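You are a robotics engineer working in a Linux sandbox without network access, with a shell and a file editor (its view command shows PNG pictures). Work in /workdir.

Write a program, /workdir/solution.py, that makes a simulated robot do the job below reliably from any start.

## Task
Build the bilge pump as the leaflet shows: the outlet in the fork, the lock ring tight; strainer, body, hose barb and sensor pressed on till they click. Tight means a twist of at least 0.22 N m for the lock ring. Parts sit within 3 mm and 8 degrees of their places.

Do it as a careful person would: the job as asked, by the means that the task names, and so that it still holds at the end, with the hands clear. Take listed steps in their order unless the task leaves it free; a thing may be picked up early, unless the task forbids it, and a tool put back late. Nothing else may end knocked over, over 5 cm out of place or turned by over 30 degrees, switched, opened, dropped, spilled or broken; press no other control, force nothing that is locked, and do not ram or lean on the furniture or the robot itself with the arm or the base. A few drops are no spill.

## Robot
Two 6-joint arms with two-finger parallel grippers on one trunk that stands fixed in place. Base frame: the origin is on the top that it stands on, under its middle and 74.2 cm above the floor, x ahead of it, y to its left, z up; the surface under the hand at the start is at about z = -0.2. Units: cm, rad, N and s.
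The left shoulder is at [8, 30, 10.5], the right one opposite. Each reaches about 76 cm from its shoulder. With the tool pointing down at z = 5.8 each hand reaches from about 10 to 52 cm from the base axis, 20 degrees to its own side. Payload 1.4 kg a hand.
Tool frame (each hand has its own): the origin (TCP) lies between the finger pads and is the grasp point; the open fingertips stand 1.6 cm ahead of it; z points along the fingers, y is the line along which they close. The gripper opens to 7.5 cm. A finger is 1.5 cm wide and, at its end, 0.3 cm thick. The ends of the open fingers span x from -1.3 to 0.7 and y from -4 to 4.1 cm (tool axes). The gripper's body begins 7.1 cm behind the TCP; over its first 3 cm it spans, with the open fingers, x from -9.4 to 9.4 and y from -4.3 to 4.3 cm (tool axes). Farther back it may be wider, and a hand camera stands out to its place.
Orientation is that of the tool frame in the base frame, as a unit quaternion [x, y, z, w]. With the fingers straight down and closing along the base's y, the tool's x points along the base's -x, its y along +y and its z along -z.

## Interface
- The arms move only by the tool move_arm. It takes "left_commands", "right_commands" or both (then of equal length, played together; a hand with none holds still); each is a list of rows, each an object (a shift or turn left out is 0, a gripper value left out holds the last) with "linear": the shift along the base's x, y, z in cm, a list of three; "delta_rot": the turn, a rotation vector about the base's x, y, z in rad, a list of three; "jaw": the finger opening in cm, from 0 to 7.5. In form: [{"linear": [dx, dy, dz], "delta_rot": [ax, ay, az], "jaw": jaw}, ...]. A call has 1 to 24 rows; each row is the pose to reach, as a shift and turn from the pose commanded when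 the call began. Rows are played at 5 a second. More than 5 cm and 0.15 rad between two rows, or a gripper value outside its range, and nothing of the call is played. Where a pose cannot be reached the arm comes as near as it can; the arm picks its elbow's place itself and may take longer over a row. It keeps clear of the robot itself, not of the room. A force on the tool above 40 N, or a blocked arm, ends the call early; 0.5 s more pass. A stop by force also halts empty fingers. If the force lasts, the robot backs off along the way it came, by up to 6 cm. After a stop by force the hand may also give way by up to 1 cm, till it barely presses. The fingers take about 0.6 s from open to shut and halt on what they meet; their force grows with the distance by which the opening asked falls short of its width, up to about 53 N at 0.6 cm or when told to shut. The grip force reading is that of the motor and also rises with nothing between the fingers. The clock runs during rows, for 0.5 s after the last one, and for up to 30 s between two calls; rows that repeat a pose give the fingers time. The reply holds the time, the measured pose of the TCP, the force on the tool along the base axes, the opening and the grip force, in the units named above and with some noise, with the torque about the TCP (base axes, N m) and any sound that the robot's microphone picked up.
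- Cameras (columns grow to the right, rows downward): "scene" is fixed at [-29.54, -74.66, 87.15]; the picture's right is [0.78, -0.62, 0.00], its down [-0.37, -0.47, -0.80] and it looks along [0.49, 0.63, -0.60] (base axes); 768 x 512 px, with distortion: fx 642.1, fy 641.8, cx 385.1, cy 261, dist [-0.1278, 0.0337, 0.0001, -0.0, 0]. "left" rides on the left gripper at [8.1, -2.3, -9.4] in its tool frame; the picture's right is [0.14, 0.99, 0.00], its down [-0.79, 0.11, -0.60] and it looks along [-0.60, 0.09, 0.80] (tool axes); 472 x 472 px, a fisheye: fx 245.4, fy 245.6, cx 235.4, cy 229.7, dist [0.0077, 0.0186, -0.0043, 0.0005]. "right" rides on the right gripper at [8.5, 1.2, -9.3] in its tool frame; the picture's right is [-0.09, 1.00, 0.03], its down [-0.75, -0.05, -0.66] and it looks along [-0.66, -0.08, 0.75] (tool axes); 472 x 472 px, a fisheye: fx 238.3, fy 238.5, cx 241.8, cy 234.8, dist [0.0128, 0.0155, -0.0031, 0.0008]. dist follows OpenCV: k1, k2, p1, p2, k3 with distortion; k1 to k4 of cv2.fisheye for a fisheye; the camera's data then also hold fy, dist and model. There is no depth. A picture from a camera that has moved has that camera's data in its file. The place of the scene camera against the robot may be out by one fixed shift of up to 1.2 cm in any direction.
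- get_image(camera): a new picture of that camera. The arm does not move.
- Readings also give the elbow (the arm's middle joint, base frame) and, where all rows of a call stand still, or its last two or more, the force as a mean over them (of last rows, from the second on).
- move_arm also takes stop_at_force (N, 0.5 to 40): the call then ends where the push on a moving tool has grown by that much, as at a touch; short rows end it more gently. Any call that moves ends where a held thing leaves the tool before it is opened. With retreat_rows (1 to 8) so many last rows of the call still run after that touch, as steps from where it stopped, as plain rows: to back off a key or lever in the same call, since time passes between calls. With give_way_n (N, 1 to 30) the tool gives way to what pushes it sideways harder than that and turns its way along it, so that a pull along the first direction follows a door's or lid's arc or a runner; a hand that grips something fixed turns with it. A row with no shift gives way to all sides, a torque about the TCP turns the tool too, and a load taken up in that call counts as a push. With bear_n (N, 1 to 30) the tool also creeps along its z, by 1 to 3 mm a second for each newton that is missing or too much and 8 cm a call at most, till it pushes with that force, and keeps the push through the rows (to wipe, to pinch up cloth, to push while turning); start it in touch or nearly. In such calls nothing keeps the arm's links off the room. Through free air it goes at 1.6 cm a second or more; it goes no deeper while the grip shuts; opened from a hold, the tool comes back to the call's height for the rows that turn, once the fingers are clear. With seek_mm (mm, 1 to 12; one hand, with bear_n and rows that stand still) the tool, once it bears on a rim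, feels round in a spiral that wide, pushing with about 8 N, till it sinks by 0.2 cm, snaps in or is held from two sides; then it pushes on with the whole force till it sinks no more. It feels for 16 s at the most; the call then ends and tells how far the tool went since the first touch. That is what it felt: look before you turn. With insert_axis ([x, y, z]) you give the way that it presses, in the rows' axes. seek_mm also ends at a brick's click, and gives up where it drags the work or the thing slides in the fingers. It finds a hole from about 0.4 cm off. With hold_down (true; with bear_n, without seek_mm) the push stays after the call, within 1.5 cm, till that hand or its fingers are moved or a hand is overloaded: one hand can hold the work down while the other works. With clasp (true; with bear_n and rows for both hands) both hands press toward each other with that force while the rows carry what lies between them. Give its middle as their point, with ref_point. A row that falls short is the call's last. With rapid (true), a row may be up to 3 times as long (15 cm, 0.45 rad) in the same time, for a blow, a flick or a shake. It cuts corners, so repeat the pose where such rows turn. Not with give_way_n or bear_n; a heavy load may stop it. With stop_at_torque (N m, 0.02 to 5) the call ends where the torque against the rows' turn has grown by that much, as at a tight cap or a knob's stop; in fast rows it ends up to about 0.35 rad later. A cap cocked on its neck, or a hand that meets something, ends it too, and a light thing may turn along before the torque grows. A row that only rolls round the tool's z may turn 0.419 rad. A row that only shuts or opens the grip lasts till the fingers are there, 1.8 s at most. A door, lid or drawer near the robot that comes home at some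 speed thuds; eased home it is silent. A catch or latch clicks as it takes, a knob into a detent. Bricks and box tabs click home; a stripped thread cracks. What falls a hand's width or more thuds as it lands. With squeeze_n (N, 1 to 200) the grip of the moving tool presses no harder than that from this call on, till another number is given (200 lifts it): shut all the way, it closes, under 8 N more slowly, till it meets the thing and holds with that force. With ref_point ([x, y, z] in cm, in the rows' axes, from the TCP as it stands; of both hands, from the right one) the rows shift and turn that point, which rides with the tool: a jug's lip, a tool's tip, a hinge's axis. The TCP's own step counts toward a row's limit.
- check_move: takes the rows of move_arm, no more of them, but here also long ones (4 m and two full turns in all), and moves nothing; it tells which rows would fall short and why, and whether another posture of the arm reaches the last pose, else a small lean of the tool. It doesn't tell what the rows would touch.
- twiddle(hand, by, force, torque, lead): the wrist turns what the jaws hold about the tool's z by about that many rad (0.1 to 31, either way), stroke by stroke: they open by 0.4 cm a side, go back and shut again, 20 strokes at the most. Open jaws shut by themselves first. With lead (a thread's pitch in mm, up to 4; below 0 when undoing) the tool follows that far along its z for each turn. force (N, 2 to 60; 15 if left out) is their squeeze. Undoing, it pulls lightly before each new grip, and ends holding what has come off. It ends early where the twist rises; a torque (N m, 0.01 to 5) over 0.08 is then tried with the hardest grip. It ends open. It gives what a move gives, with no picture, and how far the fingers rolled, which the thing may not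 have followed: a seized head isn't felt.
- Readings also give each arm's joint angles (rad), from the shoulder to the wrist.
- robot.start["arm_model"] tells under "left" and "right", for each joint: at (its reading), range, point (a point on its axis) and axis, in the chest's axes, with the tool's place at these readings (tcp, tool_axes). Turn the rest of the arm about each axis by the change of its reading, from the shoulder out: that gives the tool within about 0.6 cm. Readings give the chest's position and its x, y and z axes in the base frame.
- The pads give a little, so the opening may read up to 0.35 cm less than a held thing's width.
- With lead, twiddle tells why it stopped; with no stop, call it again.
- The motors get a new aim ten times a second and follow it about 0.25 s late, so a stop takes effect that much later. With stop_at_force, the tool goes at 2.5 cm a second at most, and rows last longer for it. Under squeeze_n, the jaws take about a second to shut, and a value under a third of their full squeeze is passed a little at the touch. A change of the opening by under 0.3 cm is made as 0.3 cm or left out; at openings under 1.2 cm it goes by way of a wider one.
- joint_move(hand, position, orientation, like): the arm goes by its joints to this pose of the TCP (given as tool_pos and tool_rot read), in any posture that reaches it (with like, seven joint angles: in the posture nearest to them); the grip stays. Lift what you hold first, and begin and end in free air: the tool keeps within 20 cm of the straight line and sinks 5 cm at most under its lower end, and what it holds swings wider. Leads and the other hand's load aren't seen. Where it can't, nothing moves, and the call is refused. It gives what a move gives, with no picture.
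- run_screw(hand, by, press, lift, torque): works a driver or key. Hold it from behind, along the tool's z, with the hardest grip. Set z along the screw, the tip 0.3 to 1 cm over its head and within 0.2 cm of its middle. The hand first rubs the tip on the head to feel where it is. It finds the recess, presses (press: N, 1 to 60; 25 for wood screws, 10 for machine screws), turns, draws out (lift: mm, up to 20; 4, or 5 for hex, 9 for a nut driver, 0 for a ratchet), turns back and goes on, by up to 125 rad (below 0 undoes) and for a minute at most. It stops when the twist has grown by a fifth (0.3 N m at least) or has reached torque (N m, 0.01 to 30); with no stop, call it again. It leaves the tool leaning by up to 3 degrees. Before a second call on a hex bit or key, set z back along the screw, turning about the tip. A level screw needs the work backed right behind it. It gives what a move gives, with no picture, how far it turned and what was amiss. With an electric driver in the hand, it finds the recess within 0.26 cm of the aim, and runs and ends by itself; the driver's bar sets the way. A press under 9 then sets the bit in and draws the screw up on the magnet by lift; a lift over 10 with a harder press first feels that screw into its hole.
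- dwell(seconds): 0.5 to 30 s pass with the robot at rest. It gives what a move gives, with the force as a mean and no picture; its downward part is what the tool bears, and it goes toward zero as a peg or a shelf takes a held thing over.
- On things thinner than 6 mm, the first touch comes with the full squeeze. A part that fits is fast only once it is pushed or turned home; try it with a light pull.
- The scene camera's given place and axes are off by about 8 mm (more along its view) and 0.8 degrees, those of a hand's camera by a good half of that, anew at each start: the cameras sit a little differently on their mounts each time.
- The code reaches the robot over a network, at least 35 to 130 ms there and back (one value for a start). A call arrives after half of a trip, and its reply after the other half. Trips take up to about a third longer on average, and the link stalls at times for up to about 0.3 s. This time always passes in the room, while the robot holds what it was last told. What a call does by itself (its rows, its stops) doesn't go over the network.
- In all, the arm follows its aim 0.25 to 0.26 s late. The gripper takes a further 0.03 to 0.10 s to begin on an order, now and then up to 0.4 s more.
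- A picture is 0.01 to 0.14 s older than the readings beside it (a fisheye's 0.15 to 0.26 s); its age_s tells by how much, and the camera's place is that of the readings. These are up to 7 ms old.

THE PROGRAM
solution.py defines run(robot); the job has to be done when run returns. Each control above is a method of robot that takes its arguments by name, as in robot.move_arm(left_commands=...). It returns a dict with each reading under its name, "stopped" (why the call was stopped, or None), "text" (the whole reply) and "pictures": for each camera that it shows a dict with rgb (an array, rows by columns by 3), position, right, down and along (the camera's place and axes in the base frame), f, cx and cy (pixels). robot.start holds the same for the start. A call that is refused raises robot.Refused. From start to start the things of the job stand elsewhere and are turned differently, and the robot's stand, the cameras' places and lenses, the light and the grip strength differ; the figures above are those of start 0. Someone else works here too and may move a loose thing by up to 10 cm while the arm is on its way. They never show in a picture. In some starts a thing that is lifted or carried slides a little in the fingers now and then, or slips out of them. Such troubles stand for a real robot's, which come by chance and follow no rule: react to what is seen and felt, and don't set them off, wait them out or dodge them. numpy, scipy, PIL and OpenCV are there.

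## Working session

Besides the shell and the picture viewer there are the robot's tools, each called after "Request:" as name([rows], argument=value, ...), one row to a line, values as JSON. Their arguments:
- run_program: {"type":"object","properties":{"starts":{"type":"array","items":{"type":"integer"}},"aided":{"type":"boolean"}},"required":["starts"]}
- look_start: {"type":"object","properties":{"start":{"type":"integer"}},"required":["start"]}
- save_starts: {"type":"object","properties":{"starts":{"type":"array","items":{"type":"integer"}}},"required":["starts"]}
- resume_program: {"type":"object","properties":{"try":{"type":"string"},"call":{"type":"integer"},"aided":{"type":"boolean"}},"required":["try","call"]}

Start 0 reads:
time_s: 0.0
left_tool_pos: [39.47, 29.43, 11.54]
left_tool_rot: [-0.001, 1.0, -0.006, -0.011]
left_wrist_force: [-0.1, -0.3, 0.1]
left_torque: [0.01, -0.01, 0.0]
left_gripper_width: 7.5
left_gripper_force: 0.1
left_joint angles: [0.009, 0.44, 0.0, 1.328, 1.396, 1.559, 0.012]
left_elbow: [19.2, 29.9, 34.41]
right_tool_pos: [39.81, -29.49, 12.03]
right_tool_rot: [0.002, 1.0, 0.005, -0.011]
right_wrist_force: [-0.1, 1.4, 0.3]
right_torque: [0.01, -0.02, 0.0]
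right_gripper_width: 7.5
right_gripper_force: 0.0
right_joint angles: [0.009, 0.454, 0.0, 1.288, 1.422, 1.56, 0.012]
right_elbow: [19.6, -29.89, 34.19]
chest position: [0.01, -0.01, 10.48]
chest axes: [[1.0, 0.0, 0.0], [0.0, 1.0, 0.0], [0.0, 0.0, 1.0]]
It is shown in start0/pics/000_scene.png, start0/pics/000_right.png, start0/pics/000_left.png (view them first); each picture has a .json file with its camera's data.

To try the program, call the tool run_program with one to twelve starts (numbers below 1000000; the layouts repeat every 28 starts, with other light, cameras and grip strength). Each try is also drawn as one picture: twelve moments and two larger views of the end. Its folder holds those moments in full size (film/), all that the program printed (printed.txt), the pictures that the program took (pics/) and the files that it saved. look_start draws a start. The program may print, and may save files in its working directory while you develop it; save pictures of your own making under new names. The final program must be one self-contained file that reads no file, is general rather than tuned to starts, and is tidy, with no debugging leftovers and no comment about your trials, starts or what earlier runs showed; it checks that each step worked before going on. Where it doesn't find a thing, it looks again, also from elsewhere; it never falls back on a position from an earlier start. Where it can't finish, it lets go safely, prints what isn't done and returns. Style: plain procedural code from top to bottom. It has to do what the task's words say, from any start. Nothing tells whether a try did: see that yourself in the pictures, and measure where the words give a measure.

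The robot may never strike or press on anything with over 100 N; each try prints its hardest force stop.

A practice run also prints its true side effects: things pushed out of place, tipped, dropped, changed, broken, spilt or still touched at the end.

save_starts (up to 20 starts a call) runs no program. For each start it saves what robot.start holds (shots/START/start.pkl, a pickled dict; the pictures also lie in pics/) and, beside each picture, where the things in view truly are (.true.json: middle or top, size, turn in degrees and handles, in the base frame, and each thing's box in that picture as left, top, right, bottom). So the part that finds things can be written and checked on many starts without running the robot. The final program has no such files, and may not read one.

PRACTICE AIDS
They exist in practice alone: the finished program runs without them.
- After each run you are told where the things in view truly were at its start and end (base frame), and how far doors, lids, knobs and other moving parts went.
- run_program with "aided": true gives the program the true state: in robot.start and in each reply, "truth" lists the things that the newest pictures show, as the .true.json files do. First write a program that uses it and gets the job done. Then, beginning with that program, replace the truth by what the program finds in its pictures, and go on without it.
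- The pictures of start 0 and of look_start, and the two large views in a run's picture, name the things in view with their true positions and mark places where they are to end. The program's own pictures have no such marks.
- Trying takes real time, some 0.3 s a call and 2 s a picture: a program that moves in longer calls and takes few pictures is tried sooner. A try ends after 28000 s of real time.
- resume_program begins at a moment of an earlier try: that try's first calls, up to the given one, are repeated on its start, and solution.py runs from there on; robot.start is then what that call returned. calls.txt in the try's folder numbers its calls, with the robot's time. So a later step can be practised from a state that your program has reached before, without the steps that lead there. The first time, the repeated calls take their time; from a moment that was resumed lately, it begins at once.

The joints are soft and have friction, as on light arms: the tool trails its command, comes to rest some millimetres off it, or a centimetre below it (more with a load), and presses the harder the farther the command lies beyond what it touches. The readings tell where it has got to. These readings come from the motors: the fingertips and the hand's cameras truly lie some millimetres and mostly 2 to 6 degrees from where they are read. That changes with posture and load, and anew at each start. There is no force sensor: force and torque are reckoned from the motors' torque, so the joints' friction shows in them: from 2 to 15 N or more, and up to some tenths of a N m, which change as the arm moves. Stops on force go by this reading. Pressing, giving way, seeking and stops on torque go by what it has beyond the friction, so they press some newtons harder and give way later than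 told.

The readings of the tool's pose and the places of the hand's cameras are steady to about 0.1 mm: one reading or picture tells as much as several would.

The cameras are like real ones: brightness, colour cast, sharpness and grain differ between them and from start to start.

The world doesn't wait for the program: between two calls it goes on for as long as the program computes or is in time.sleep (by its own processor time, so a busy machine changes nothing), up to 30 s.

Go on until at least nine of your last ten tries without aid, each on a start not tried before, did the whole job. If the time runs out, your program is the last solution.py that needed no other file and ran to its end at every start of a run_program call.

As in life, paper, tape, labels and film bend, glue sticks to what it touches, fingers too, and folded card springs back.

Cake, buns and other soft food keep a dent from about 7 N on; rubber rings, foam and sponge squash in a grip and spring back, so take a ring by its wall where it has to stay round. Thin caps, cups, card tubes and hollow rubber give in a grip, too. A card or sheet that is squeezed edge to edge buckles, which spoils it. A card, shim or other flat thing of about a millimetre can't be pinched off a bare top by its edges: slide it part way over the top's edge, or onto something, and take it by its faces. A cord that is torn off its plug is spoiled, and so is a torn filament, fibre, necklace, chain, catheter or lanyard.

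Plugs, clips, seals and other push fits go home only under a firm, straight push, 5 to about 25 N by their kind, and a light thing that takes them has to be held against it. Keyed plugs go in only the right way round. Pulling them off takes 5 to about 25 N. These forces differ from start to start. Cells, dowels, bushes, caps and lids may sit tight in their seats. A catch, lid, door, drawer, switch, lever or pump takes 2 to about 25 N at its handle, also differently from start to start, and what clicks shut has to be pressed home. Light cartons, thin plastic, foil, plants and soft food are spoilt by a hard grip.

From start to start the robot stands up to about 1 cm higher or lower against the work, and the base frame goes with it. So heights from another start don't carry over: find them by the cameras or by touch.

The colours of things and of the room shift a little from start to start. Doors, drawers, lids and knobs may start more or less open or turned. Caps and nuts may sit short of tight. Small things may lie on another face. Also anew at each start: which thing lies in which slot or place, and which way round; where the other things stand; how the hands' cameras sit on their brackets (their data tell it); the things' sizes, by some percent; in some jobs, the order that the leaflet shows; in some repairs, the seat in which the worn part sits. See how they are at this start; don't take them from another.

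```bash
cd /workdir; ls -laR . | head -50; cat start0/pics/*.json; nproc; free -g; python3 -c "import cv2, numpy, scipy; print(cv2.__version__, numpy.__version__, scipy.__version__)"; pip list 2>/dev/null
```

```text
.:
total 16
drwxr-xr-x  4 agent agent 4096 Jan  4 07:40 .
drwxr-xr-x 22 root  root  4096 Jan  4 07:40 ..
drwxr-xr-x  2 agent agent 4096 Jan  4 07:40 pics
drwxr-xr-x  3 agent agent 4096 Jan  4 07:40 start0

./pics:
total 8
drwxr-xr-x 2 agent agent 4096 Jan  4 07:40 .
drwxr-xr-x 4 agent agent 4096 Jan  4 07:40 ..

./start0:
total 12
drwxr-xr-x 3 agent agent 4096 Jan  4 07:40 .
drwxr-xr-x 4 agent agent 4096 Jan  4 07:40 ..
drwxr-xr-x 2 agent agent 4096 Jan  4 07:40 pics

./start0/pics:
total 1036
drwxr-xr-x 2 agent agent   4096 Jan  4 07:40 .
drwxr-xr-x 3 agent agent   4096 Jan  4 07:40 ..
-rw-r--r-- 1 agent agent    270 Jan  1  1970 000_left.json
-rw-r--r-- 1 agent agent 264489 Jan  1  1970 000_left.png
-rw-r--r-- 1 agent agent    273 Jan  1  1970 000_right.json
-rw-r--r-- 1 agent agent 271244 Jan  1  1970 000_right.png
-rw-r--r-- 1 agent agent    273 Jan  1  1970 000_scene.json
-rw-r--r-- 1 agent agent 499154 Jan  1  1970 000_scene.png
{"position": [31.55, 27.26, 21.17], "right": [-0.1413, 0.99, -0.0055], "down": [0.8021, 0.1177, 0.5854], "along": [0.5802, 0.0784, -0.8107], "f": 245.4, "cx": 235.4, "cy": 229.7, "fy": 245.6, "dist": [0.0077, 0.0186, -0.0043, 0.0005], "model": "fisheye", "age_s": 0.242}{"position": [31.37, -28.4, 21.57], "right": [0.0903, 0.9958, -0.0163], "down": [0.7625, -0.0586, 0.6443], "along": [0.6407, -0.0707, -0.7646], "f": 238.3, "cx": 241.8, "cy": 234.8, "fy": 238.5, "dist": [0.0128, 0.0155, -0.0031, 0.0008], "model": "fisheye", "age_s": 0.259}{"position": [-29.54, -74.66, 87.15], "right": [0.7844, -0.6202, 0.0], "down": [-0.3743, -0.4734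, -0.7973], "along": [0.4945, 0.6254, -0.6035], "f": 642.1, "cx": 385.1, "cy": 261.0, "fy": 641.8, "dist": [-0.1278, 0.0337, 0.0001, -0.0, 0], "model": "radial", "age_s": 0.119}2
               total        used        free      shared  buff/cache   available
Mem:               3           0           3           0           0           3
Swap:              0           0           0
4.12.0 2.3.5 1.16.1
```

View /workdir/start0/pics/000_scene.png

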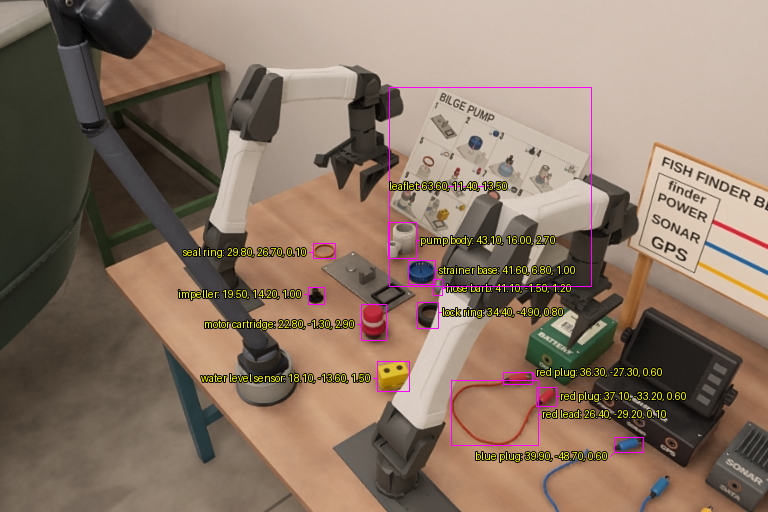

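View /workdir/start0/pics/000_right.png

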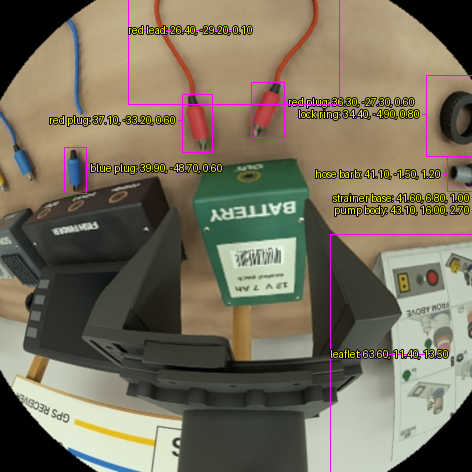

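View /workdir/start0/pics/000_left.png

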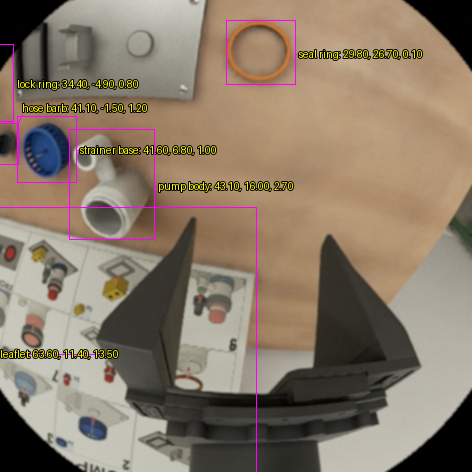

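Request:
save_starts(starts=[0,1,2,3,4,5,6,7,8,9,10,11,12,13,14,15,16,17,18,19])

```text
shots/0: start.pkl, pics/000_scene.true.json, pics/000_right.true.json, pics/000_left.true.json
shots/1: start.pkl, pics/000_scene.true.json, pics/000_right.true.json, pics/000_left.true.json
shots/2: start.pkl, pics/000_scene.true.json, pics/000_right.true.json, pics/000_left.true.json
shots/3: start.pkl, pics/000_scene.true.json, pics/000_right.true.json, pics/000_left.true.json
shots/4: start.pkl, pics/000_scene.true.json, pics/000_right.true.json, pics/000_left.true.json
shots/5: start.pkl, pics/000_scene.true.json, pics/000_right.true.json, pics/000_left.true.json
shots/6: start.pkl, pics/000_scene.true.json, pics/000_right.true.json, pics/000_left.true.json
shots/7: start.pkl, pics/000_scene.true.json, pics/000_right.true.json, pics/000_left.true.json
shots/8: start.pkl, pics/000_scene.true.json, pics/000_right.true.json, pics/000_left.true.json
shots/9: start.pkl, pics/000_scene.true.json, pics/000_right.true.json, pics/000_left.true.json
shots/10: start.pkl, pics/000_scene.true.json, pics/000_right.true.json, pics/000_left.true.json
shots/11: start.pkl, pics/000_scene.true.json, pics/000_right.true.json, pics/000_left.true.json
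shots/12: start.pkl, pics/000_scene.true.json, pics/000_right.true.json, pics/000_left.true.json
shots/13: start.pkl, pics/000_scene.true.json, pics/000_right.true.json, pics/000_left.true.json
shots/14: start.pkl, pics/000_scene.true.json, pics/000_right.true.json, pics/000_left.true.json
shots/15: start.pkl, pics/000_scene.true.json, pics/000_right.true.json, pics/000_left.true.json
shots/16: start.pkl, pics/000_scene.true.json, pics/000_right.true.json, pics/000_left.true.json
shots/17: start.pkl, pics/000_scene.true.json, pics/000_right.true.json, pics/000_left.true.json
shots/18: start.pkl, pics/000_scene.true.json, pics/000_right.true.json, pics/000_left.true.json
shots/19: start.pkl, pics/000_scene.true.json, pics/000_right.true.json, pics/000_left.true.json
```

Request:
look_start(start=1)

```text
time_s: 0.0
left_tool_pos: [39.87, 29.39, 11.52]
left_tool_rot: [0.0, 1.0, -0.008, -0.003]
left_wrist_force: [-0.5, 0.1, -0.8]
left_torque: [0.01, -0.01, 0.01]
left_gripper_width: 7.49
left_gripper_force: 0.1
left_joint angles: [0.009, 0.438, 0.0, 1.33, 1.379, 1.555, 0.01]
left_elbow: [19.2, 29.9, 34.41]
right_tool_pos: [39.84, -29.44, 12.02]
right_tool_rot: [0.002, 1.0, 0.005, -0.01]
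right_wrist_force: [-0.2, 1.2, 0.1]
right_torque: [0.03, 0.0, -0.01]
right_gripper_width: 7.49
right_gripper_force: 0.0
right_joint angles: [0.01, 0.454, 0.0, 1.288, 1.419, 1.56, 0.012]
right_elbow: [19.6, -29.91, 34.2]
chest position: [0.01, -0.0, 10.49]
chest axes: [[1.0, 0.0, 0.0], [0.0, 1.0, 0.0], [0.0, 0.0, 1.0]]
pictures: runs/002_start1/pics/000_scene.png, runs/002_start1/pics/000_right.png, runs/002_start1/pics/000_left.png
```

View /workdir/runs/002_start1/pics/000_scene.png

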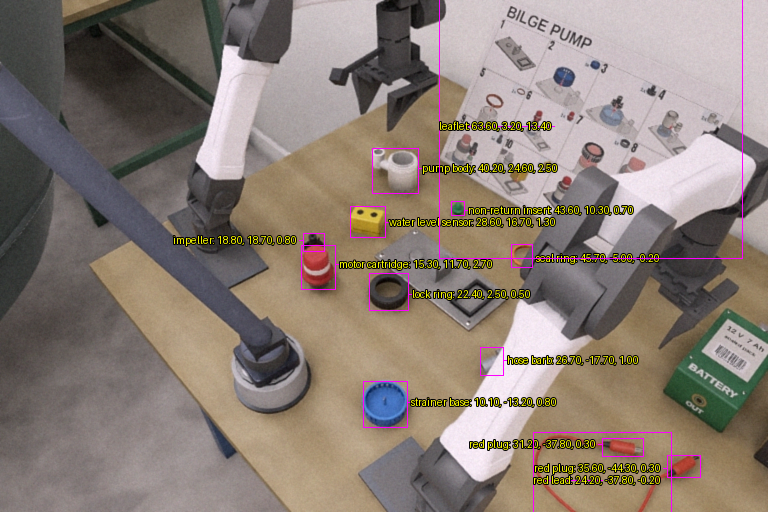

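Request:
save_starts(starts=[20,21,22,23,24,25,26,27,28,29,30,31,32,33,34,35,36,37,38,39])

```text
shots/20: start.pkl, pics/000_scene.true.json, pics/000_right.true.json, pics/000_left.true.json
shots/21: start.pkl, pics/000_scene.true.json, pics/000_right.true.json, pics/000_left.true.json
shots/22: start.pkl, pics/000_scene.true.json, pics/000_right.true.json, pics/000_left.true.json
shots/23: start.pkl, pics/000_scene.true.json, pics/000_right.true.json, pics/000_left.true.json
shots/24: start.pkl, pics/000_scene.true.json, pics/000_right.true.json, pics/000_left.true.json
shots/25: start.pkl, pics/000_scene.true.json, pics/000_right.true.json, pics/000_left.true.json
shots/26: start.pkl, pics/000_scene.true.json, pics/000_right.true.json, pics/000_left.true.json
shots/27: start.pkl, pics/000_scene.true.json, pics/000_right.true.json, pics/000_left.true.json
shots/28: start.pkl, pics/000_scene.true.json, pics/000_right.true.json, pics/000_left.true.json
shots/29: start.pkl, pics/000_scene.true.json, pics/000_right.true.json, pics/000_left.true.json
shots/30: start.pkl, pics/000_scene.true.json, pics/000_right.true.json, pics/000_left.true.json
shots/31: start.pkl, pics/000_scene.true.json, pics/000_right.true.json, pics/000_left.true.json
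shots/32: start.pkl, pics/000_scene.true.json, pics/000_right.true.json, pics/000_left.true.json
shots/33: start.pkl, pics/000_scene.true.json, pics/000_right.true.json, pics/000_left.true.json
shots/34: start.pkl, pics/000_scene.true.json, pics/000_right.true.json, pics/000_left.true.json
shots/35: start.pkl, pics/000_scene.true.json, pics/000_right.true.json, pics/000_left.true.json
shots/36: start.pkl, pics/000_scene.true.json, pics/000_right.true.json, pics/000_left.true.json
shots/37: start.pkl, pics/000_scene.true.json, pics/000_right.true.json, pics/000_left.true.json
shots/38: start.pkl, pics/000_scene.true.json, pics/000_right.true.json, pics/000_left.true.json
shots/39: start.pkl, pics/000_scene.true.json, pics/000_right.true.json, pics/000_left.true.json
```

```bash
cd /workdir; mkdir -p tmp; cat > tmp/mont.py <<'E'
import sys,cv2,numpy as np
def mont(ims,cols,out,scale=1):
    ims=[cv2.imread(i) if isinstance(i,str) else i for i in ims]
    ims=[cv2.resize(i,None,fx=scale,fy=scale,interpolation=cv2.INTER_AREA if scale<1 else cv2.INTER_CUBIC) for i in ims]
    h=max(i.shape[0] for i in ims);w=max(i.shape[1] for i in ims)
    rows=(len(ims)+cols-1)//cols
    M=np.zeros((h*rows,w*cols,3),np.uint8)
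    for k,i in enumerate(ims):
        M[k//cols*h:k//cols*h+i.shape[0],k%cols*w:k%cols*w+i.shape[1]]=i
    cv2.imwrite(out,M)
if __name__=='__main__':
    mont(sys.argv[4:],int(sys.argv[2]),sys.argv[1],float(sys.argv[3]))
E
python3 tmp/mont.py tmp/m1.png 3 0.8 $(for i in 2 3 4 5 6 7 8 9 10; do echo shots/$i/pics/000_scene.png; done)
python3 - <<'E'
import json,glob
for s in range(40):
    th={}
    for c in ['scene','left','right']:
        for t in json.load(open(f'shots/{s}/pics/000_{c}.true.json'))['things']:
            th[t['name']]=t
    if s<4:
        print(s, [k for k in th])
    import pickle
    pickle.dump(th,open(f'shots/{s}/th.pkl','wb'))
names=['impeller','seal ring','motor cartridge','strainer base','pump body','lock ring','hose barb','water level sensor','non-return insert','leaflet']
import numpy as np
allnames=set()
for n in names:
    L=[pickle.load(open(f'shots/{s}/th.pkl','rb')) for s in range(40)]
    for l in L: allnames|=set(l)
    T=[l[n] for l in L if n in l]
    c=np.array([t['centre'] for t in T]);sz=np.array([t['size'] for t in T])
    print(n,len(T),'c',c.min(0),c.max(0),'size',sz.min(0),sz.max(0),'tilts',sorted(set(t['tilt'] for t in T)))
print(allnames)
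E
```

```text
0 ['impeller', 'seal ring', 'motor cartridge', 'strainer base', 'pump body', 'lock ring', 'hose barb', 'water level sensor', 'red plug', 'red lead', 'blue plug', 'leaflet']
1 ['impeller', 'seal ring', 'motor cartridge', 'non-return insert', 'strainer base', 'pump body', 'lock ring', 'hose barb', 'water level sensor', 'red plug', 'red lead', 'blue plug', 'leaflet']
2 ['impeller', 'seal ring', 'motor cartridge', 'non-return insert', 'strainer base', 'pump body', 'lock ring', 'hose barb', 'water level sensor', 'red plug', 'red lead', 'blue plug', 'leaflet']
3 ['impeller', 'seal ring', 'motor cartridge', 'non-return insert', 'strainer base', 'pump body', 'lock ring', 'hose barb', 'water level sensor', 'red plug', 'red lead', 'blue plug', 'leaflet']
impeller 40 c [  8.8 -34.9   0.3] [49.7 63.2  1.2] size [3.1 3.1 2.4] [3.5 3.5 2.7] tilts [0]
seal ring 40 c [ 14.7 -25.   -0.6] [51.3 44.2  0.2] size [4.9 4.9 0.6] [5.3 5.3 0.6] tilts [0]
motor cartridge 40 c [ 11.6 -29.7   2.1] [44.1 22.7  3.2] size [4.8 4.8 5.9] [5.3 5.3 6.5] tilts [0]
strainer base 40 c [  9.1 -25.1   0.3] [47.3 51.8  1.2] size [5.6 5.6 2.4] [6.1 6.1 2.7] tilts [0]
pump body 40 c [ 12.1 -26.5   1.9] [48. 49.  3.] size [8.7 4.8 5.6] [9.6 5.3 6.1] tilts [0]
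lock ring 40 c [  7.5 -27.4   0. ] [53.2 32.9  0.9] size [5.6 5.6 1.9] [6.1 6.1 2. ] tilts [0]
hose barb 39 c [ 15.  -33.3   0.4] [49.1 27.   1.4] size [3.  3.  4.1] [3.3 3.3 4.5] tilts [90, 103]
water level sensor 40 c [ 12.1 -27.3   0.8] [52.  40.7  1.7] size [3.  4.8 3.3] [3.3 5.3 3.7] tilts [0]
non-return insert 37 c [  0.6 -26.1   0.2] [52.7 10.3  1.1] size [2.1 2.1 2.2] [2.3 2.3 2.4] tilts [0]
leaflet 40 c [ 54.1 -10.1  11.4] [68.9 34.1 13.9] size [38.8 17.8 24.5] [45.3 20.8 28.6] tilts [0]
{'impeller', 'pump body', 'red plug', 'blue plug', 'water level sensor', 'hose barb', 'red lead', 'seal ring', 'motor cartridge', 'non-return insert', 'leaflet', 'lock ring', 'strainer base'}
```

View /workdir/tmp/m1.png

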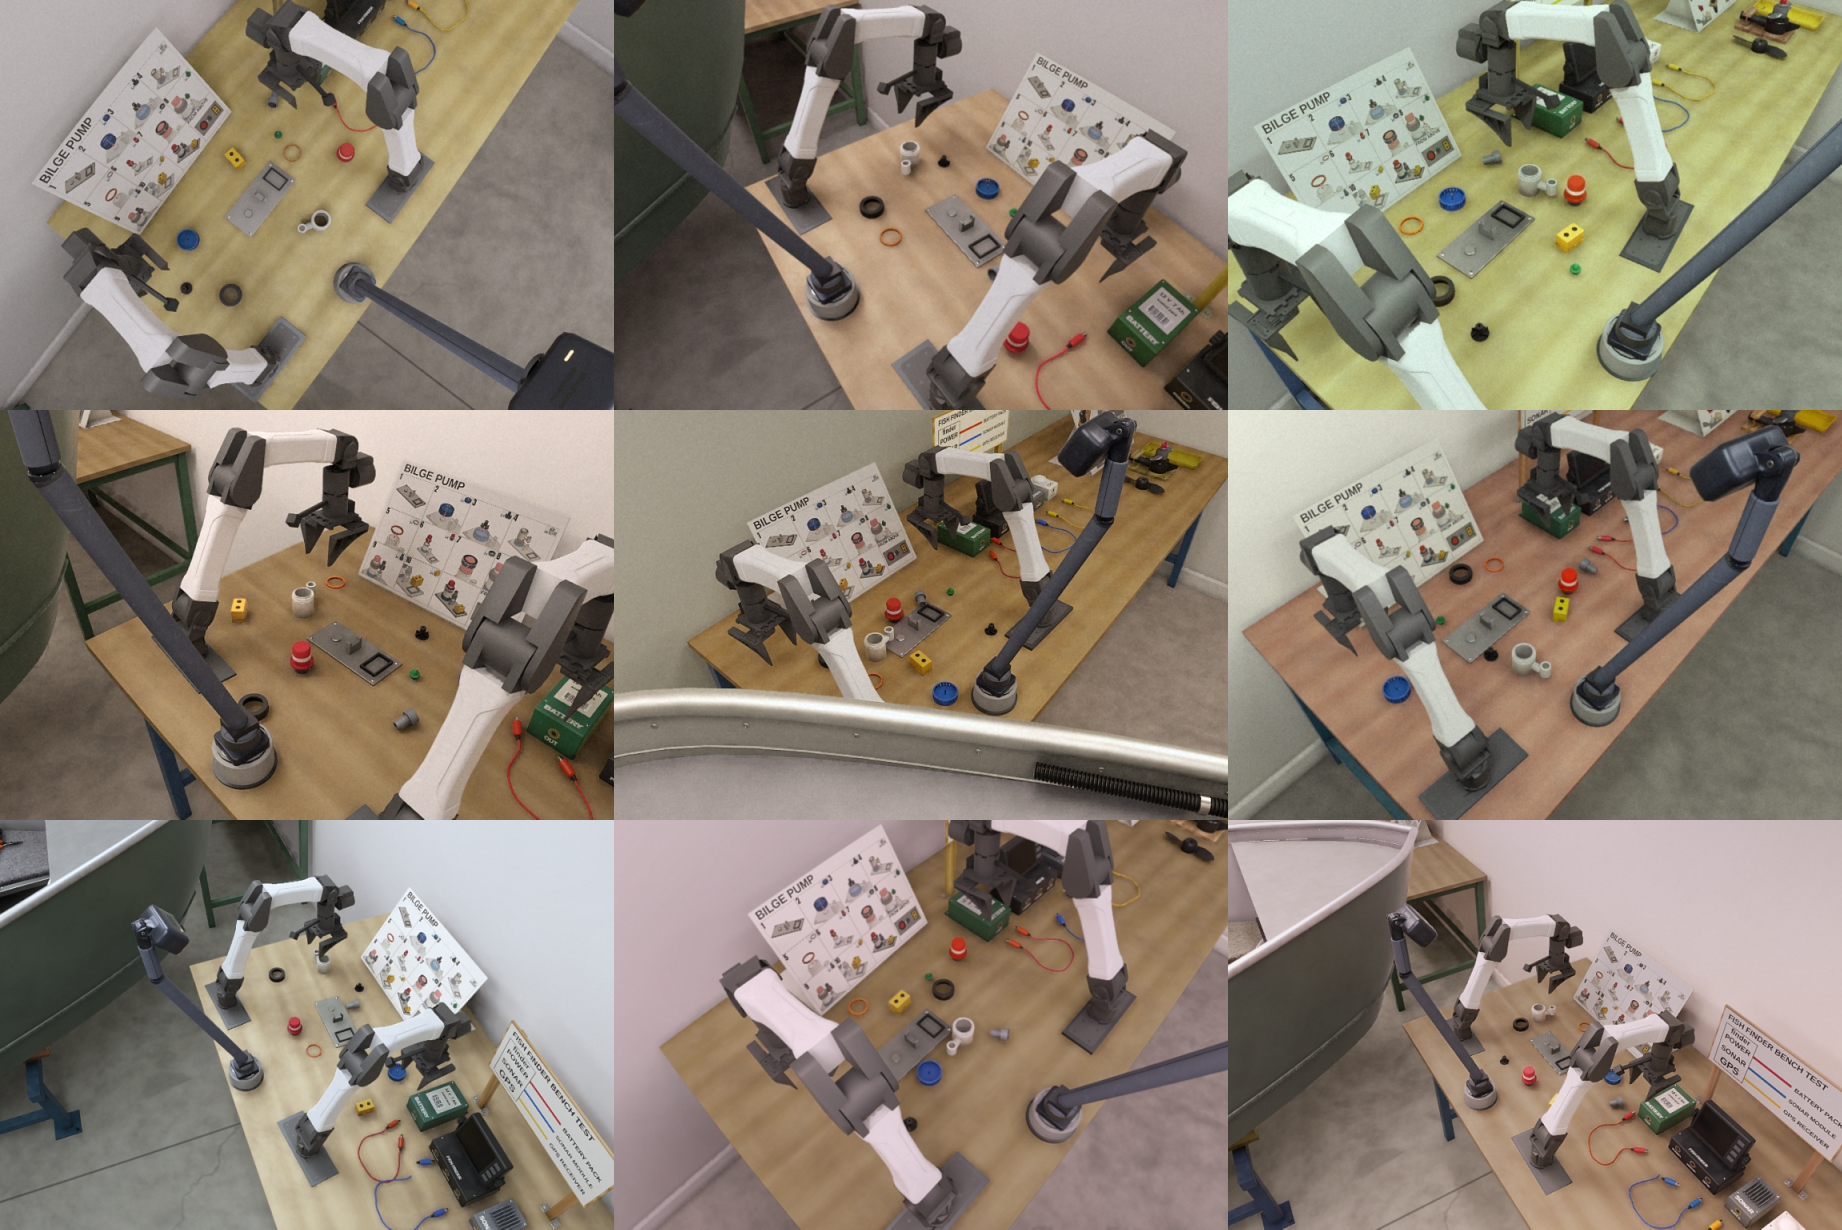

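```bash
cd /workdir; python3 tmp/mont.py tmp/m1.png 4 0.62 $(for i in $(seq 11 26); do echo shots/$i/pics/000_scene.png; done)
python3 - <<'E'
import json,pickle,numpy as np
names=['impeller','seal ring','motor cartridge','strainer base','pump body','lock ring','hose barb','water level sensor','non-return insert','leaflet']
print('   '+' '.join('%-11s'%n[:10] for n in names))
for s in range(40):
    th=pickle.load(open(f'shots/{s}/th.pkl','rb'))
    print('%2d'%s,' '.join('%5.1f,%5.1f'%tuple(th[n]['centre'][:2]) if n in th else ' '*11 for n in names), th['impeller']['foot_top_z'][0], th['pump body']['size'][0],th['motor cartridge']['size'][2], th.get('hose barb',{}).get('tilt'),th['leaflet']['yaw'])
E
```

```text
   impeller    seal ring   motor cart  strainer b  pump body   lock ring   hose barb   water leve  non-return  leaflet    
 0  19.5, 14.2  29.8, 26.7  22.8, -1.3  41.6,  6.8  43.1, 16.0  34.4, -4.9  41.1, -1.5  18.1,-13.6              63.6, 11.4 -0.2 9.0 6.1 103 -88.0
 1  18.8, 18.7  45.7, -5.0  15.3, 11.7  10.1,-13.2  40.2, 24.6  22.4,  2.5  26.7,-17.7  28.6, 16.7  43.6, 10.3  63.6,  3.2 -0.5 9.5 6.5 103 -82.0
 2  34.7, 29.0  35.2,-18.3  23.1,-26.7  42.5, 18.5  18.2, -5.7  24.1, 22.7  49.1,-27.4  46.4, -6.9  41.5,-19.8  65.4,  5.0 -0.7 9.1 6.2 103 -87.0
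 3  43.8, 18.6  18.3,  6.0  22.6,-29.7  46.2,  3.9  35.2, 22.8  19.4, 15.8  31.2,-16.1  40.8,-20.1  45.8, -5.8  66.3, -3.4 -0.2 9.1 6.2 103 -90.0
 4  23.4, 10.0  50.2, -3.8  24.8,-28.3  47.3,-14.2  33.0,-26.5  34.6,  7.0  47.4,-29.9  20.0,-16.6  15.7,-10.8  66.1,-10.0 -0.2 9.0 6.1 103 -97.0
 5  48.4,  3.7  46.9, 31.4  21.5, 12.2  45.3,-12.6  35.0, 28.0   7.5,  8.8  26.8,-11.5  21.0, 35.0  37.3, -4.1  65.7, 10.4 -0.4 8.8 6.0 103 -84.0
 6  14.1,-18.1  25.5, 15.4  37.3, -4.8   9.1,  7.3  31.5,  6.1  39.0, 17.1  36.3,-14.7  19.7,  4.1  32.5,-23.3  62.4, -7.6 -0.9 9.4 6.4 90 -90.0
 7  25.6,  7.6  47.6,-13.2  27.4,-21.0  32.7, 29.6  16.0,  3.8  50.7, -3.9  28.4,-30.2  23.0,-13.5  41.8, 10.0  65.6,  4.8 -0.5 9.6 6.5 103 -86.0
 8  49.7, 14.3  23.1, -1.6  21.1,  8.1  42.1,-21.2  42.9, 30.2  26.4, 32.9  43.3,  8.1  26.5,-27.3  26.9,-13.9  66.6,  3.8 -0.4 8.9 6.1 103 -94.0
 9  21.2, 21.3  51.3,  8.8  44.0,-20.1  26.1, 10.1  26.5, -0.2  39.1, -9.0  20.7, -8.2  44.0,  1.5  44.6, -9.5  66.5, -2.8 -0.9 8.7 5.9 103 -87.0
10  13.8, 10.8  48.1, 12.5  16.9, -1.8  42.6,-13.5  37.1, 24.6  27.2, 24.4  37.0,-23.6  19.7,-15.0  37.8, -7.8  64.3,  8.1 -0.2 9.1 6.2 103 -87.0
11  30.1, 63.2  40.8,  9.3  21.0,  5.2  35.8, 51.8  12.1, 49.0  21.7, 16.1              44.4, 40.7  30.1, -4.8  63.5, 34.1 -0.2 8.8 6.0 None -81.0
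12  14.7, 11.5  14.9, 28.8  11.6,  3.0  20.1, -9.7  29.2, 18.1  48.9,-20.7  15.0,-21.4  23.9,-19.1  32.9,-17.5  54.1, 11.7 -0.8 8.8 6.0 103 -78.0
13  41.4,-24.2  21.7,-14.9  26.6,-25.1  26.0, 28.1  38.8, 15.7  46.9,  3.7  23.6, -2.5  12.1,  1.8  18.7,  8.0  66.3, -2.1 -0.3 9.4 6.4 103 -78.0
14  47.3,  1.1  43.3, -5.4  21.6,-14.9  36.1,-12.0  48.0, 36.5  46.0, 13.2  25.8,  3.4  26.1, 16.7  52.7,-11.8  68.0, 12.9 -0.4 8.9 6.0 103 -89.0
15  21.5,-10.7  41.3, 11.7  44.1, -2.8  23.1,-25.1  39.7, 24.6  30.5,-17.5  42.5,-18.0  18.8, 22.3  13.6,-19.9  63.0, -2.4 -0.8 9.1 6.2 103 -94.0
16  36.9, -9.6  44.3, 28.6  12.3,-12.0  31.1, 33.5  14.6,  7.5  47.7, 12.4  30.7,-22.9  47.9,-15.9  48.8,  1.5  67.7,  7.3 -0.8 9.2 6.3 103 -90.0
17  26.6, -1.3  46.8,  2.4  21.7,  5.6  24.3,-19.3  40.0, 28.1  21.0, 27.9  15.3, -4.0  45.8, 20.0  41.7,  8.1  63.7, 18.8 -0.9 9.0 6.1 103 -85.0
18  42.7,-34.9  36.4,-25.0  36.7,  5.0   9.4, -6.9  32.8, 12.2  17.8, -0.6  39.4,-12.0  22.9,-24.5  20.6, -8.0  56.6,  7.1 -0.8 8.7 6.0 103 -87.0
19  17.4, -5.9  14.7, 22.8  28.4,-18.3  34.2, 19.7  23.8,  7.6  53.2,  5.7  25.3, -5.4  52.0,-17.1  42.3,-26.1  68.9, -0.7 -0.2 8.9 6.0 103 -92.0
20  21.0, 37.7  43.8, 44.2  25.9, 22.7  32.5, 47.3  41.8, 27.5  40.8,  8.2  32.7, -2.8  14.4, -3.2  25.6,  0.5  63.4, 15.9 -0.1 9.2 6.3 103 -90.0
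21   8.8,  9.7  37.0,-13.2  14.3,  4.6  25.3, 32.3  21.3, 19.9  44.9,-21.8  21.0,-16.4  27.7,-20.6   0.6,-15.4  55.4,  8.9 -0.1 8.7 5.9 103 -84.0
22  25.6, 21.2  15.5, -3.3  24.9, -6.1  43.0,  8.6  44.0, 22.3  32.0,-18.7  23.1,-29.3  15.3, 15.8  42.0,  0.5  66.3,-10.1 -0.8 9.2 6.3 103 -88.0
23  40.4,-26.1  31.7, 18.8  33.7,-20.0  43.5,-17.3  16.3,  4.2  43.2,  0.4  22.2,-13.8  29.0, 30.4  49.5, -9.5  61.9,  4.2 -0.5 8.7 5.9 103 -86.0
24  41.4,-21.3  39.8,  3.0  29.6,-24.1  26.9, 28.2  20.1,  5.4  43.6, 23.5  25.3,-19.4  28.3, 12.4              60.5,  4.8 -0.2 9.2 6.2 103 -86.0
25  26.6,-25.3  18.8, -1.6  18.3,-21.1  40.5, -3.7  37.9, 11.5  38.9,-27.4  26.5,-33.3  30.1, 22.6  41.6,-10.1  62.9, -6.2 -0.2 9.0 6.1 103 -91.0
26  20.7, 17.8  48.4,  5.5  27.2, -7.6  40.9,-19.3  39.6, 16.7  28.8, 17.2  33.5,-26.2  42.0, -9.6  43.7, -4.2  67.7,  1.9 -0.1 9.2 6.3 103 -91.0
27  19.4,  3.7  29.9, 28.0  15.2,-23.7  43.1, 30.6  15.8, 42.8  19.3, 23.3  43.3,-14.7  41.7,  7.7  40.0,  0.9  63.9, 11.7 -0.1 9.5 6.5 103 -87.0
28  19.5, 14.2  29.8, 26.7  22.8, -1.3  41.6,  6.8  43.1, 16.0  34.4, -4.9  41.1, -1.5  18.1,-13.6              63.6, 11.4 -0.2 9.0 6.1 103 -88.0
29  18.8, 18.7  45.7, -5.0  15.3, 11.7  10.1,-13.2  40.2, 24.6  22.4,  2.5  26.7,-17.7  28.6, 16.7  43.6, 10.3  63.6,  3.2 -0.5 9.5 6.5 103 -82.0
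30  34.7, 29.0  35.2,-18.3  23.1,-26.7  42.5, 18.5  18.2, -5.7  24.1, 22.7  49.1,-27.4  46.4, -6.9  41.5,-19.8  65.4,  5.0 -0.7 9.1 6.2 103 -87.0
31  43.8, 18.6  18.3,  6.0  22.6,-29.7  46.2,  3.9  35.2, 22.8  19.4, 15.8  31.2,-16.1  40.8,-20.1  45.8, -5.8  66.3, -3.4 -0.2 9.1 6.2 103 -90.0
32  23.4, 10.0  50.2, -3.8  24.8,-28.3  47.3,-14.2  33.0,-26.5  34.6,  7.0  47.4,-29.9  20.0,-16.6  15.7,-10.8  66.1,-10.0 -0.2 9.0 6.1 103 -97.0
33  48.4,  3.7  46.9, 31.4  21.5, 12.2  45.3,-12.6  35.0, 28.0   7.5,  8.8  26.8,-11.5  21.0, 35.0  37.3, -4.1  65.7, 10.4 -0.4 8.8 6.0 103 -84.0
34  14.1,-18.1  25.5, 15.4  37.3, -4.8   9.1,  7.3  31.5,  6.1  39.0, 17.1  36.3,-14.7  19.7,  4.1  32.5,-23.3  62.4, -7.6 -0.9 9.4 6.4 90 -90.0
35  25.6,  7.6  47.6,-13.2  27.4,-21.0  32.7, 29.6  16.0,  3.8  50.7, -3.9  28.4,-30.2  23.0,-13.5  41.8, 10.0  65.6,  4.8 -0.5 9.6 6.5 103 -86.0
36  49.7, 14.3  23.1, -1.6  21.1,  8.1  42.1,-21.2  42.9, 30.2  26.4, 32.9  43.3,  8.1  26.5,-27.3  26.9,-13.9  66.6,  3.8 -0.4 8.9 6.1 103 -94.0
37  21.2, 21.3  51.3,  8.8  44.0,-20.1  26.1, 10.1  26.5, -0.2  39.1, -9.0  20.7, -8.2  44.0,  1.5  44.6, -9.5  66.5, -2.8 -0.9 8.7 5.9 103 -87.0
38  13.8, 10.8  48.1, 12.5  16.9, -1.8  42.6,-13.5  37.1, 24.6  27.2, 24.4  37.0,-23.6  19.7,-15.0  37.8, -7.8  64.3,  8.1 -0.2 9.1 6.2 103 -87.0
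39  30.1, 63.2  40.8,  9.3  21.0,  5.2  35.8, 51.8  12.1, 49.0  21.7, 16.1  20.1, 27.0  44.4, 40.7  30.1, -4.8  63.5, 34.1 -0.2 8.8 6.0 103 -81.0
```

View /workdir/tmp/m1.png

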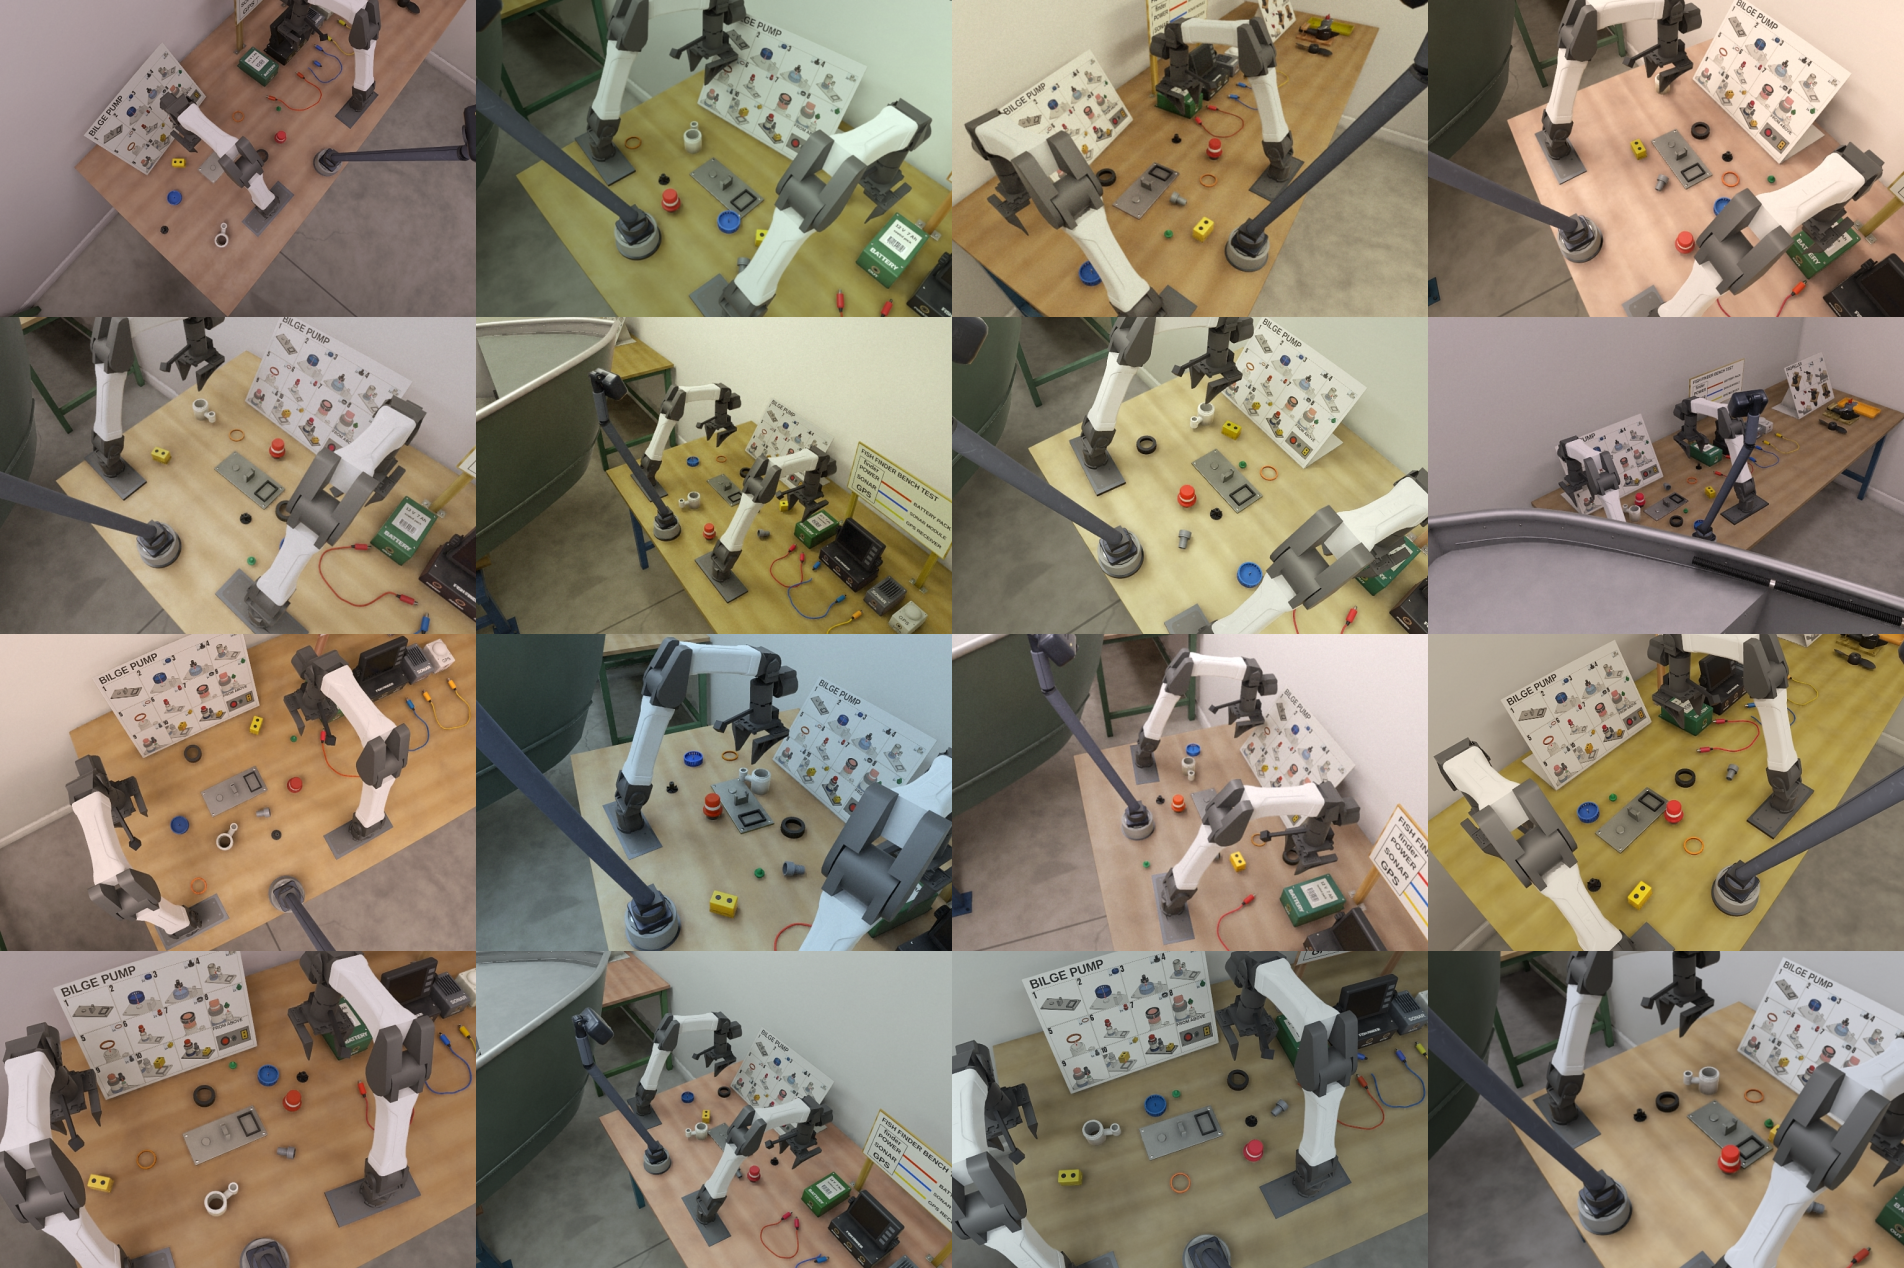

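```bash
cd /workdir; cat > solution.py <<'E'
import numpy as np, cv2, time
from scipy.spatial.transform import Rotation as Ro
DOWN=Ro.from_quat([0,1,0,0])
def run(robot):
    st=robot.start
    cmd={h:[np.array(st[h+'_tool_pos'],float),Ro.from_quat(st[h+'_tool_rot'])] for h in('left','right')}
    def go(h,p,R,jaw=None,**kw):
        p0,R0=cmd[h]; d=np.array(p,float)-p0; rv=(R*R0.inv()).as_rotvec()
        n=int(max(np.linalg.norm(d)/3,np.linalg.norm(rv)/0.12))+1
        rows=[{'linear':list(d*(i+1)/n),'delta_rot':list(rv*(i+1)/n)} for i in range(n)]
        if jaw is not None:
            for r in rows:r['jaw']=jaw
        t=time.time()
        r=robot.move_arm(**{h+'_commands':rows},**kw)
        cmd[h]=[np.array(p,float),R]
        print('GO',h,p,R.as_quat().round(3),time.time()-t,list(r.keys()),list(r['pictures']));print(r['text'])
        return r
    print(st.get('truth'))
    print([a for a in dir(robot) if not a.startswith('_')])
    R=Ro.from_euler('y',-25,degrees=True)*DOWN
    for y in (24,12,0):
        go('left',[52,y,4.5],R)
        t=time.time();r=robot.get_image(camera='left');print(time.time()-t,r['text'],r.keys())
    R=Ro.from_euler('y',-55,degrees=True)*DOWN
    for z,x in ((12,52),(22,57),(31,61)):
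      for y in ((0,12,24) if z!=22 else (24,12,0)):
        go('left',[x,y,z],R)
        r=robot.get_image(camera='left')
    print(robot.check_move(left_commands=[{'linear':[50,0,0]}]))
E
```

```text
(no output)
```

Request:
run_program(starts=[0], aided=true)

```text
start 0: the program ran to its end; ended at 18 s after 25 calls; force stops 0; side effects: none; picture: runs/004_start0/film.png
truly, at the start (base frame, cm): impeller middle [19.5, 14.2, 1.0], turned 77.0 degrees; seal ring middle [29.8, 26.7, 0.1], turned 150.0 degrees; motor cartridge middle [22.8, -1.3, 2.9], turned -131.0 degrees; strainer base middle [41.6, 6.8, 1.0], turned -159.0 degrees; pump body middle [43.1, 16.0, 2.7], turned -157.0 degrees; lock ring middle [34.4, -4.9, 0.8], turned -129.0 degrees; hose barb middle [41.1, -1.5, 1.2], turned -86.0 degrees; water level sensor middle [18.1, -13.6, 1.5], turned 69.0 degrees; red plug middle [36.3, -27.3, 0.6], turned -114.0 degrees; red plug middle [37.1, -33.2, 0.6], turned -84.0 degrees; red lead middle [26.4, -29.2, 0.1]; blue plug middle [39.9, -48.7, 0.6], turned -111.0 degrees; leaflet middle [63.6, 11.4, 13.5], turned -88.0 degrees
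truly, at the end (base frame, cm): impeller middle [19.5, 14.2, 1.0], turned 77.0 degrees; seal ring middle [29.8, 26.7, 0.1], turned 150.0 degrees; motor cartridge middle [22.8, -1.3, 2.9], turned -131.0 degrees; strainer base middle [41.6, 6.8, 1.0], turned -159.0 degrees; pump body middle [43.1, 16.0, 2.7], turned -157.0 degrees; lock ring middle [34.4, -4.9, 0.8], turned -129.0 degrees; hose barb middle [41.1, -1.5, 1.2], turned -86.0 degrees; water level sensor middle [18.1, -13.6, 1.5], turned 69.0 degrees; red plug middle [36.3, -27.3, 0.6], turned -114.0 degrees; red plug middle [37.1, -33.2, 0.6], turned -84.0 degrees; red lead middle [26.4, -29.2, 0.1]; leaflet middle [63.6, 11.4, 13.5], turned -88.0 degrees; blue plug middle [39.9, -48.7, 0.6], turned -111.0 degrees
0.001, 1.0, 0.005, -0.011]
right_wrist_force: [0.1, 0.5, -0.2]
right_torque: [-0.01, 0.02, 0.04]
right_gripper_width: 7.5
right_gripper_force: 0.0
right_joint angles: [0.009, 0.454, 0.0, 1.288, 1.421, 1.56, 0.012]
right_elbow: [19.6, -29.89, 34.19]
left joints allow a turn about the tool's z of: [2.094, -1.92]
chest position: [0.01, -0.01, 10.48]
chest axes: [[1.0, 0.0, 0.0], [0.0, 1.0, 0.0], [0.0, 0.0, 1.0]]
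{'stopped': None, 'text': 'left hand would fall short: row 1 (row 1: the arm is stretched; short by 39.4 cm and 0.0 rad; no clear posture reaches the last pose from here)', 'left hand would fall short': 'row 1 (row 1: the arm is stretched; short by 39.4 cm and 0.0 rad; no clear posture reaches the last pose from here)', 'truth': [{'name': 'impeller', 'centre': [19.5, 14.2, 1.0], 'size': [3.3, 3.3, 2.5], 'yaw': 77.0, 'tilt': 0, 'foot_top_z': [-0.2, 2.3]}, {'name': 'seal ring', 'centre': [29.8, 26.7, 0.1], 'size': [5.0, 5.0, 0.6], 'yaw': 150.0, 'tilt': 0, 'foot_top_z': [-0.2, 0.4]}, {'name': 'motor cartridge', 'centre': [22.8, -1.3, 2.9], 'size': [5.0, 5.0, 6.1], 'yaw': -131.0, 'tilt': 0, 'foot_top_z': [-0.2, 5.9]}, {'name': 'strainer base', 'centre': [41.6, 6.8, 1.0], 'size': [5.8, 5.8, 2.5], 'yaw': -159.0, 'tilt': 0, 'foot_top_z': [-0.2, 2.3]}, {'name': 'pump body', 'centre': [43.1, 16.0, 2.7], 'size': [9.0, 5.0, 5.8], 'yaw': -157.0, 'tilt': 0, 'foot_top_z': [-0.2, 5.6]}, {'name': 'lock ring', 'centre': [34.4, -4.9, 0.8], 'size': [5.8, 5.8, 1.9], 'yaw': -129.0, 'tilt': 0, 'foot_top_z': [-0.2, 1.7]}, {'name': 'hose barb', 'centre': [41.1, -1.5, 1.2], 'size': [3.1, 3.1, 4.2], 'yaw': -86.0, 'tilt': 103, 'foot_top_z': [-0.8, 3.2]}, {'name': 'water level sensor', 'centre': [18.1, -13.6, 1.5], 'size': [3.1, 5.0, 3.5], 'yaw': 69.0, 'tilt': 0, 'foot_top_z': [-0.2, 3.2]}, {'name': 'red plug', 'centre': [36.3, -27.3, 0.6], 'size': [1.6, 1.6, 4.2], 'yaw': -114.0, 'tilt': 90, 'foot_top_z': [-0.2, 1.4]}, {'name': 'red plug', 'centre': [37.1, -33.2, 0.6], 'size': [1.6, 1.6, 4.2], 'yaw': -84.0, 'tilt': 90, 'foot_top_z': [-0.2, 1.4]}, {'name': 'red lead', 'centre': [26.4, -29.2, 0.1], 'corners': [[34.2, -33.5, 0.6], [33.6, -26.1, 0.6], [22.7, -24.2, 0.0], [23.3, -34.8, 0.0]], 'top_z': 0.6},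 {'name': 'leaflet', 'centre': [63.6, 11.4, 13.5], 'size': [43.3, 19.8, 27.3], 'yaw': -88.0, 'tilt': 0, 'foot_top_z': [-0.2, 27.1]}, {'name': 'blue plug', 'centre': [39.9, -48.7, 0.6], 'size': [1.6, 1.6, 4.2], 'yaw': -111.0, 'tilt': 90, 'foot_top_z': [-0.4, 1.5]}], 'pictures': {}}
```

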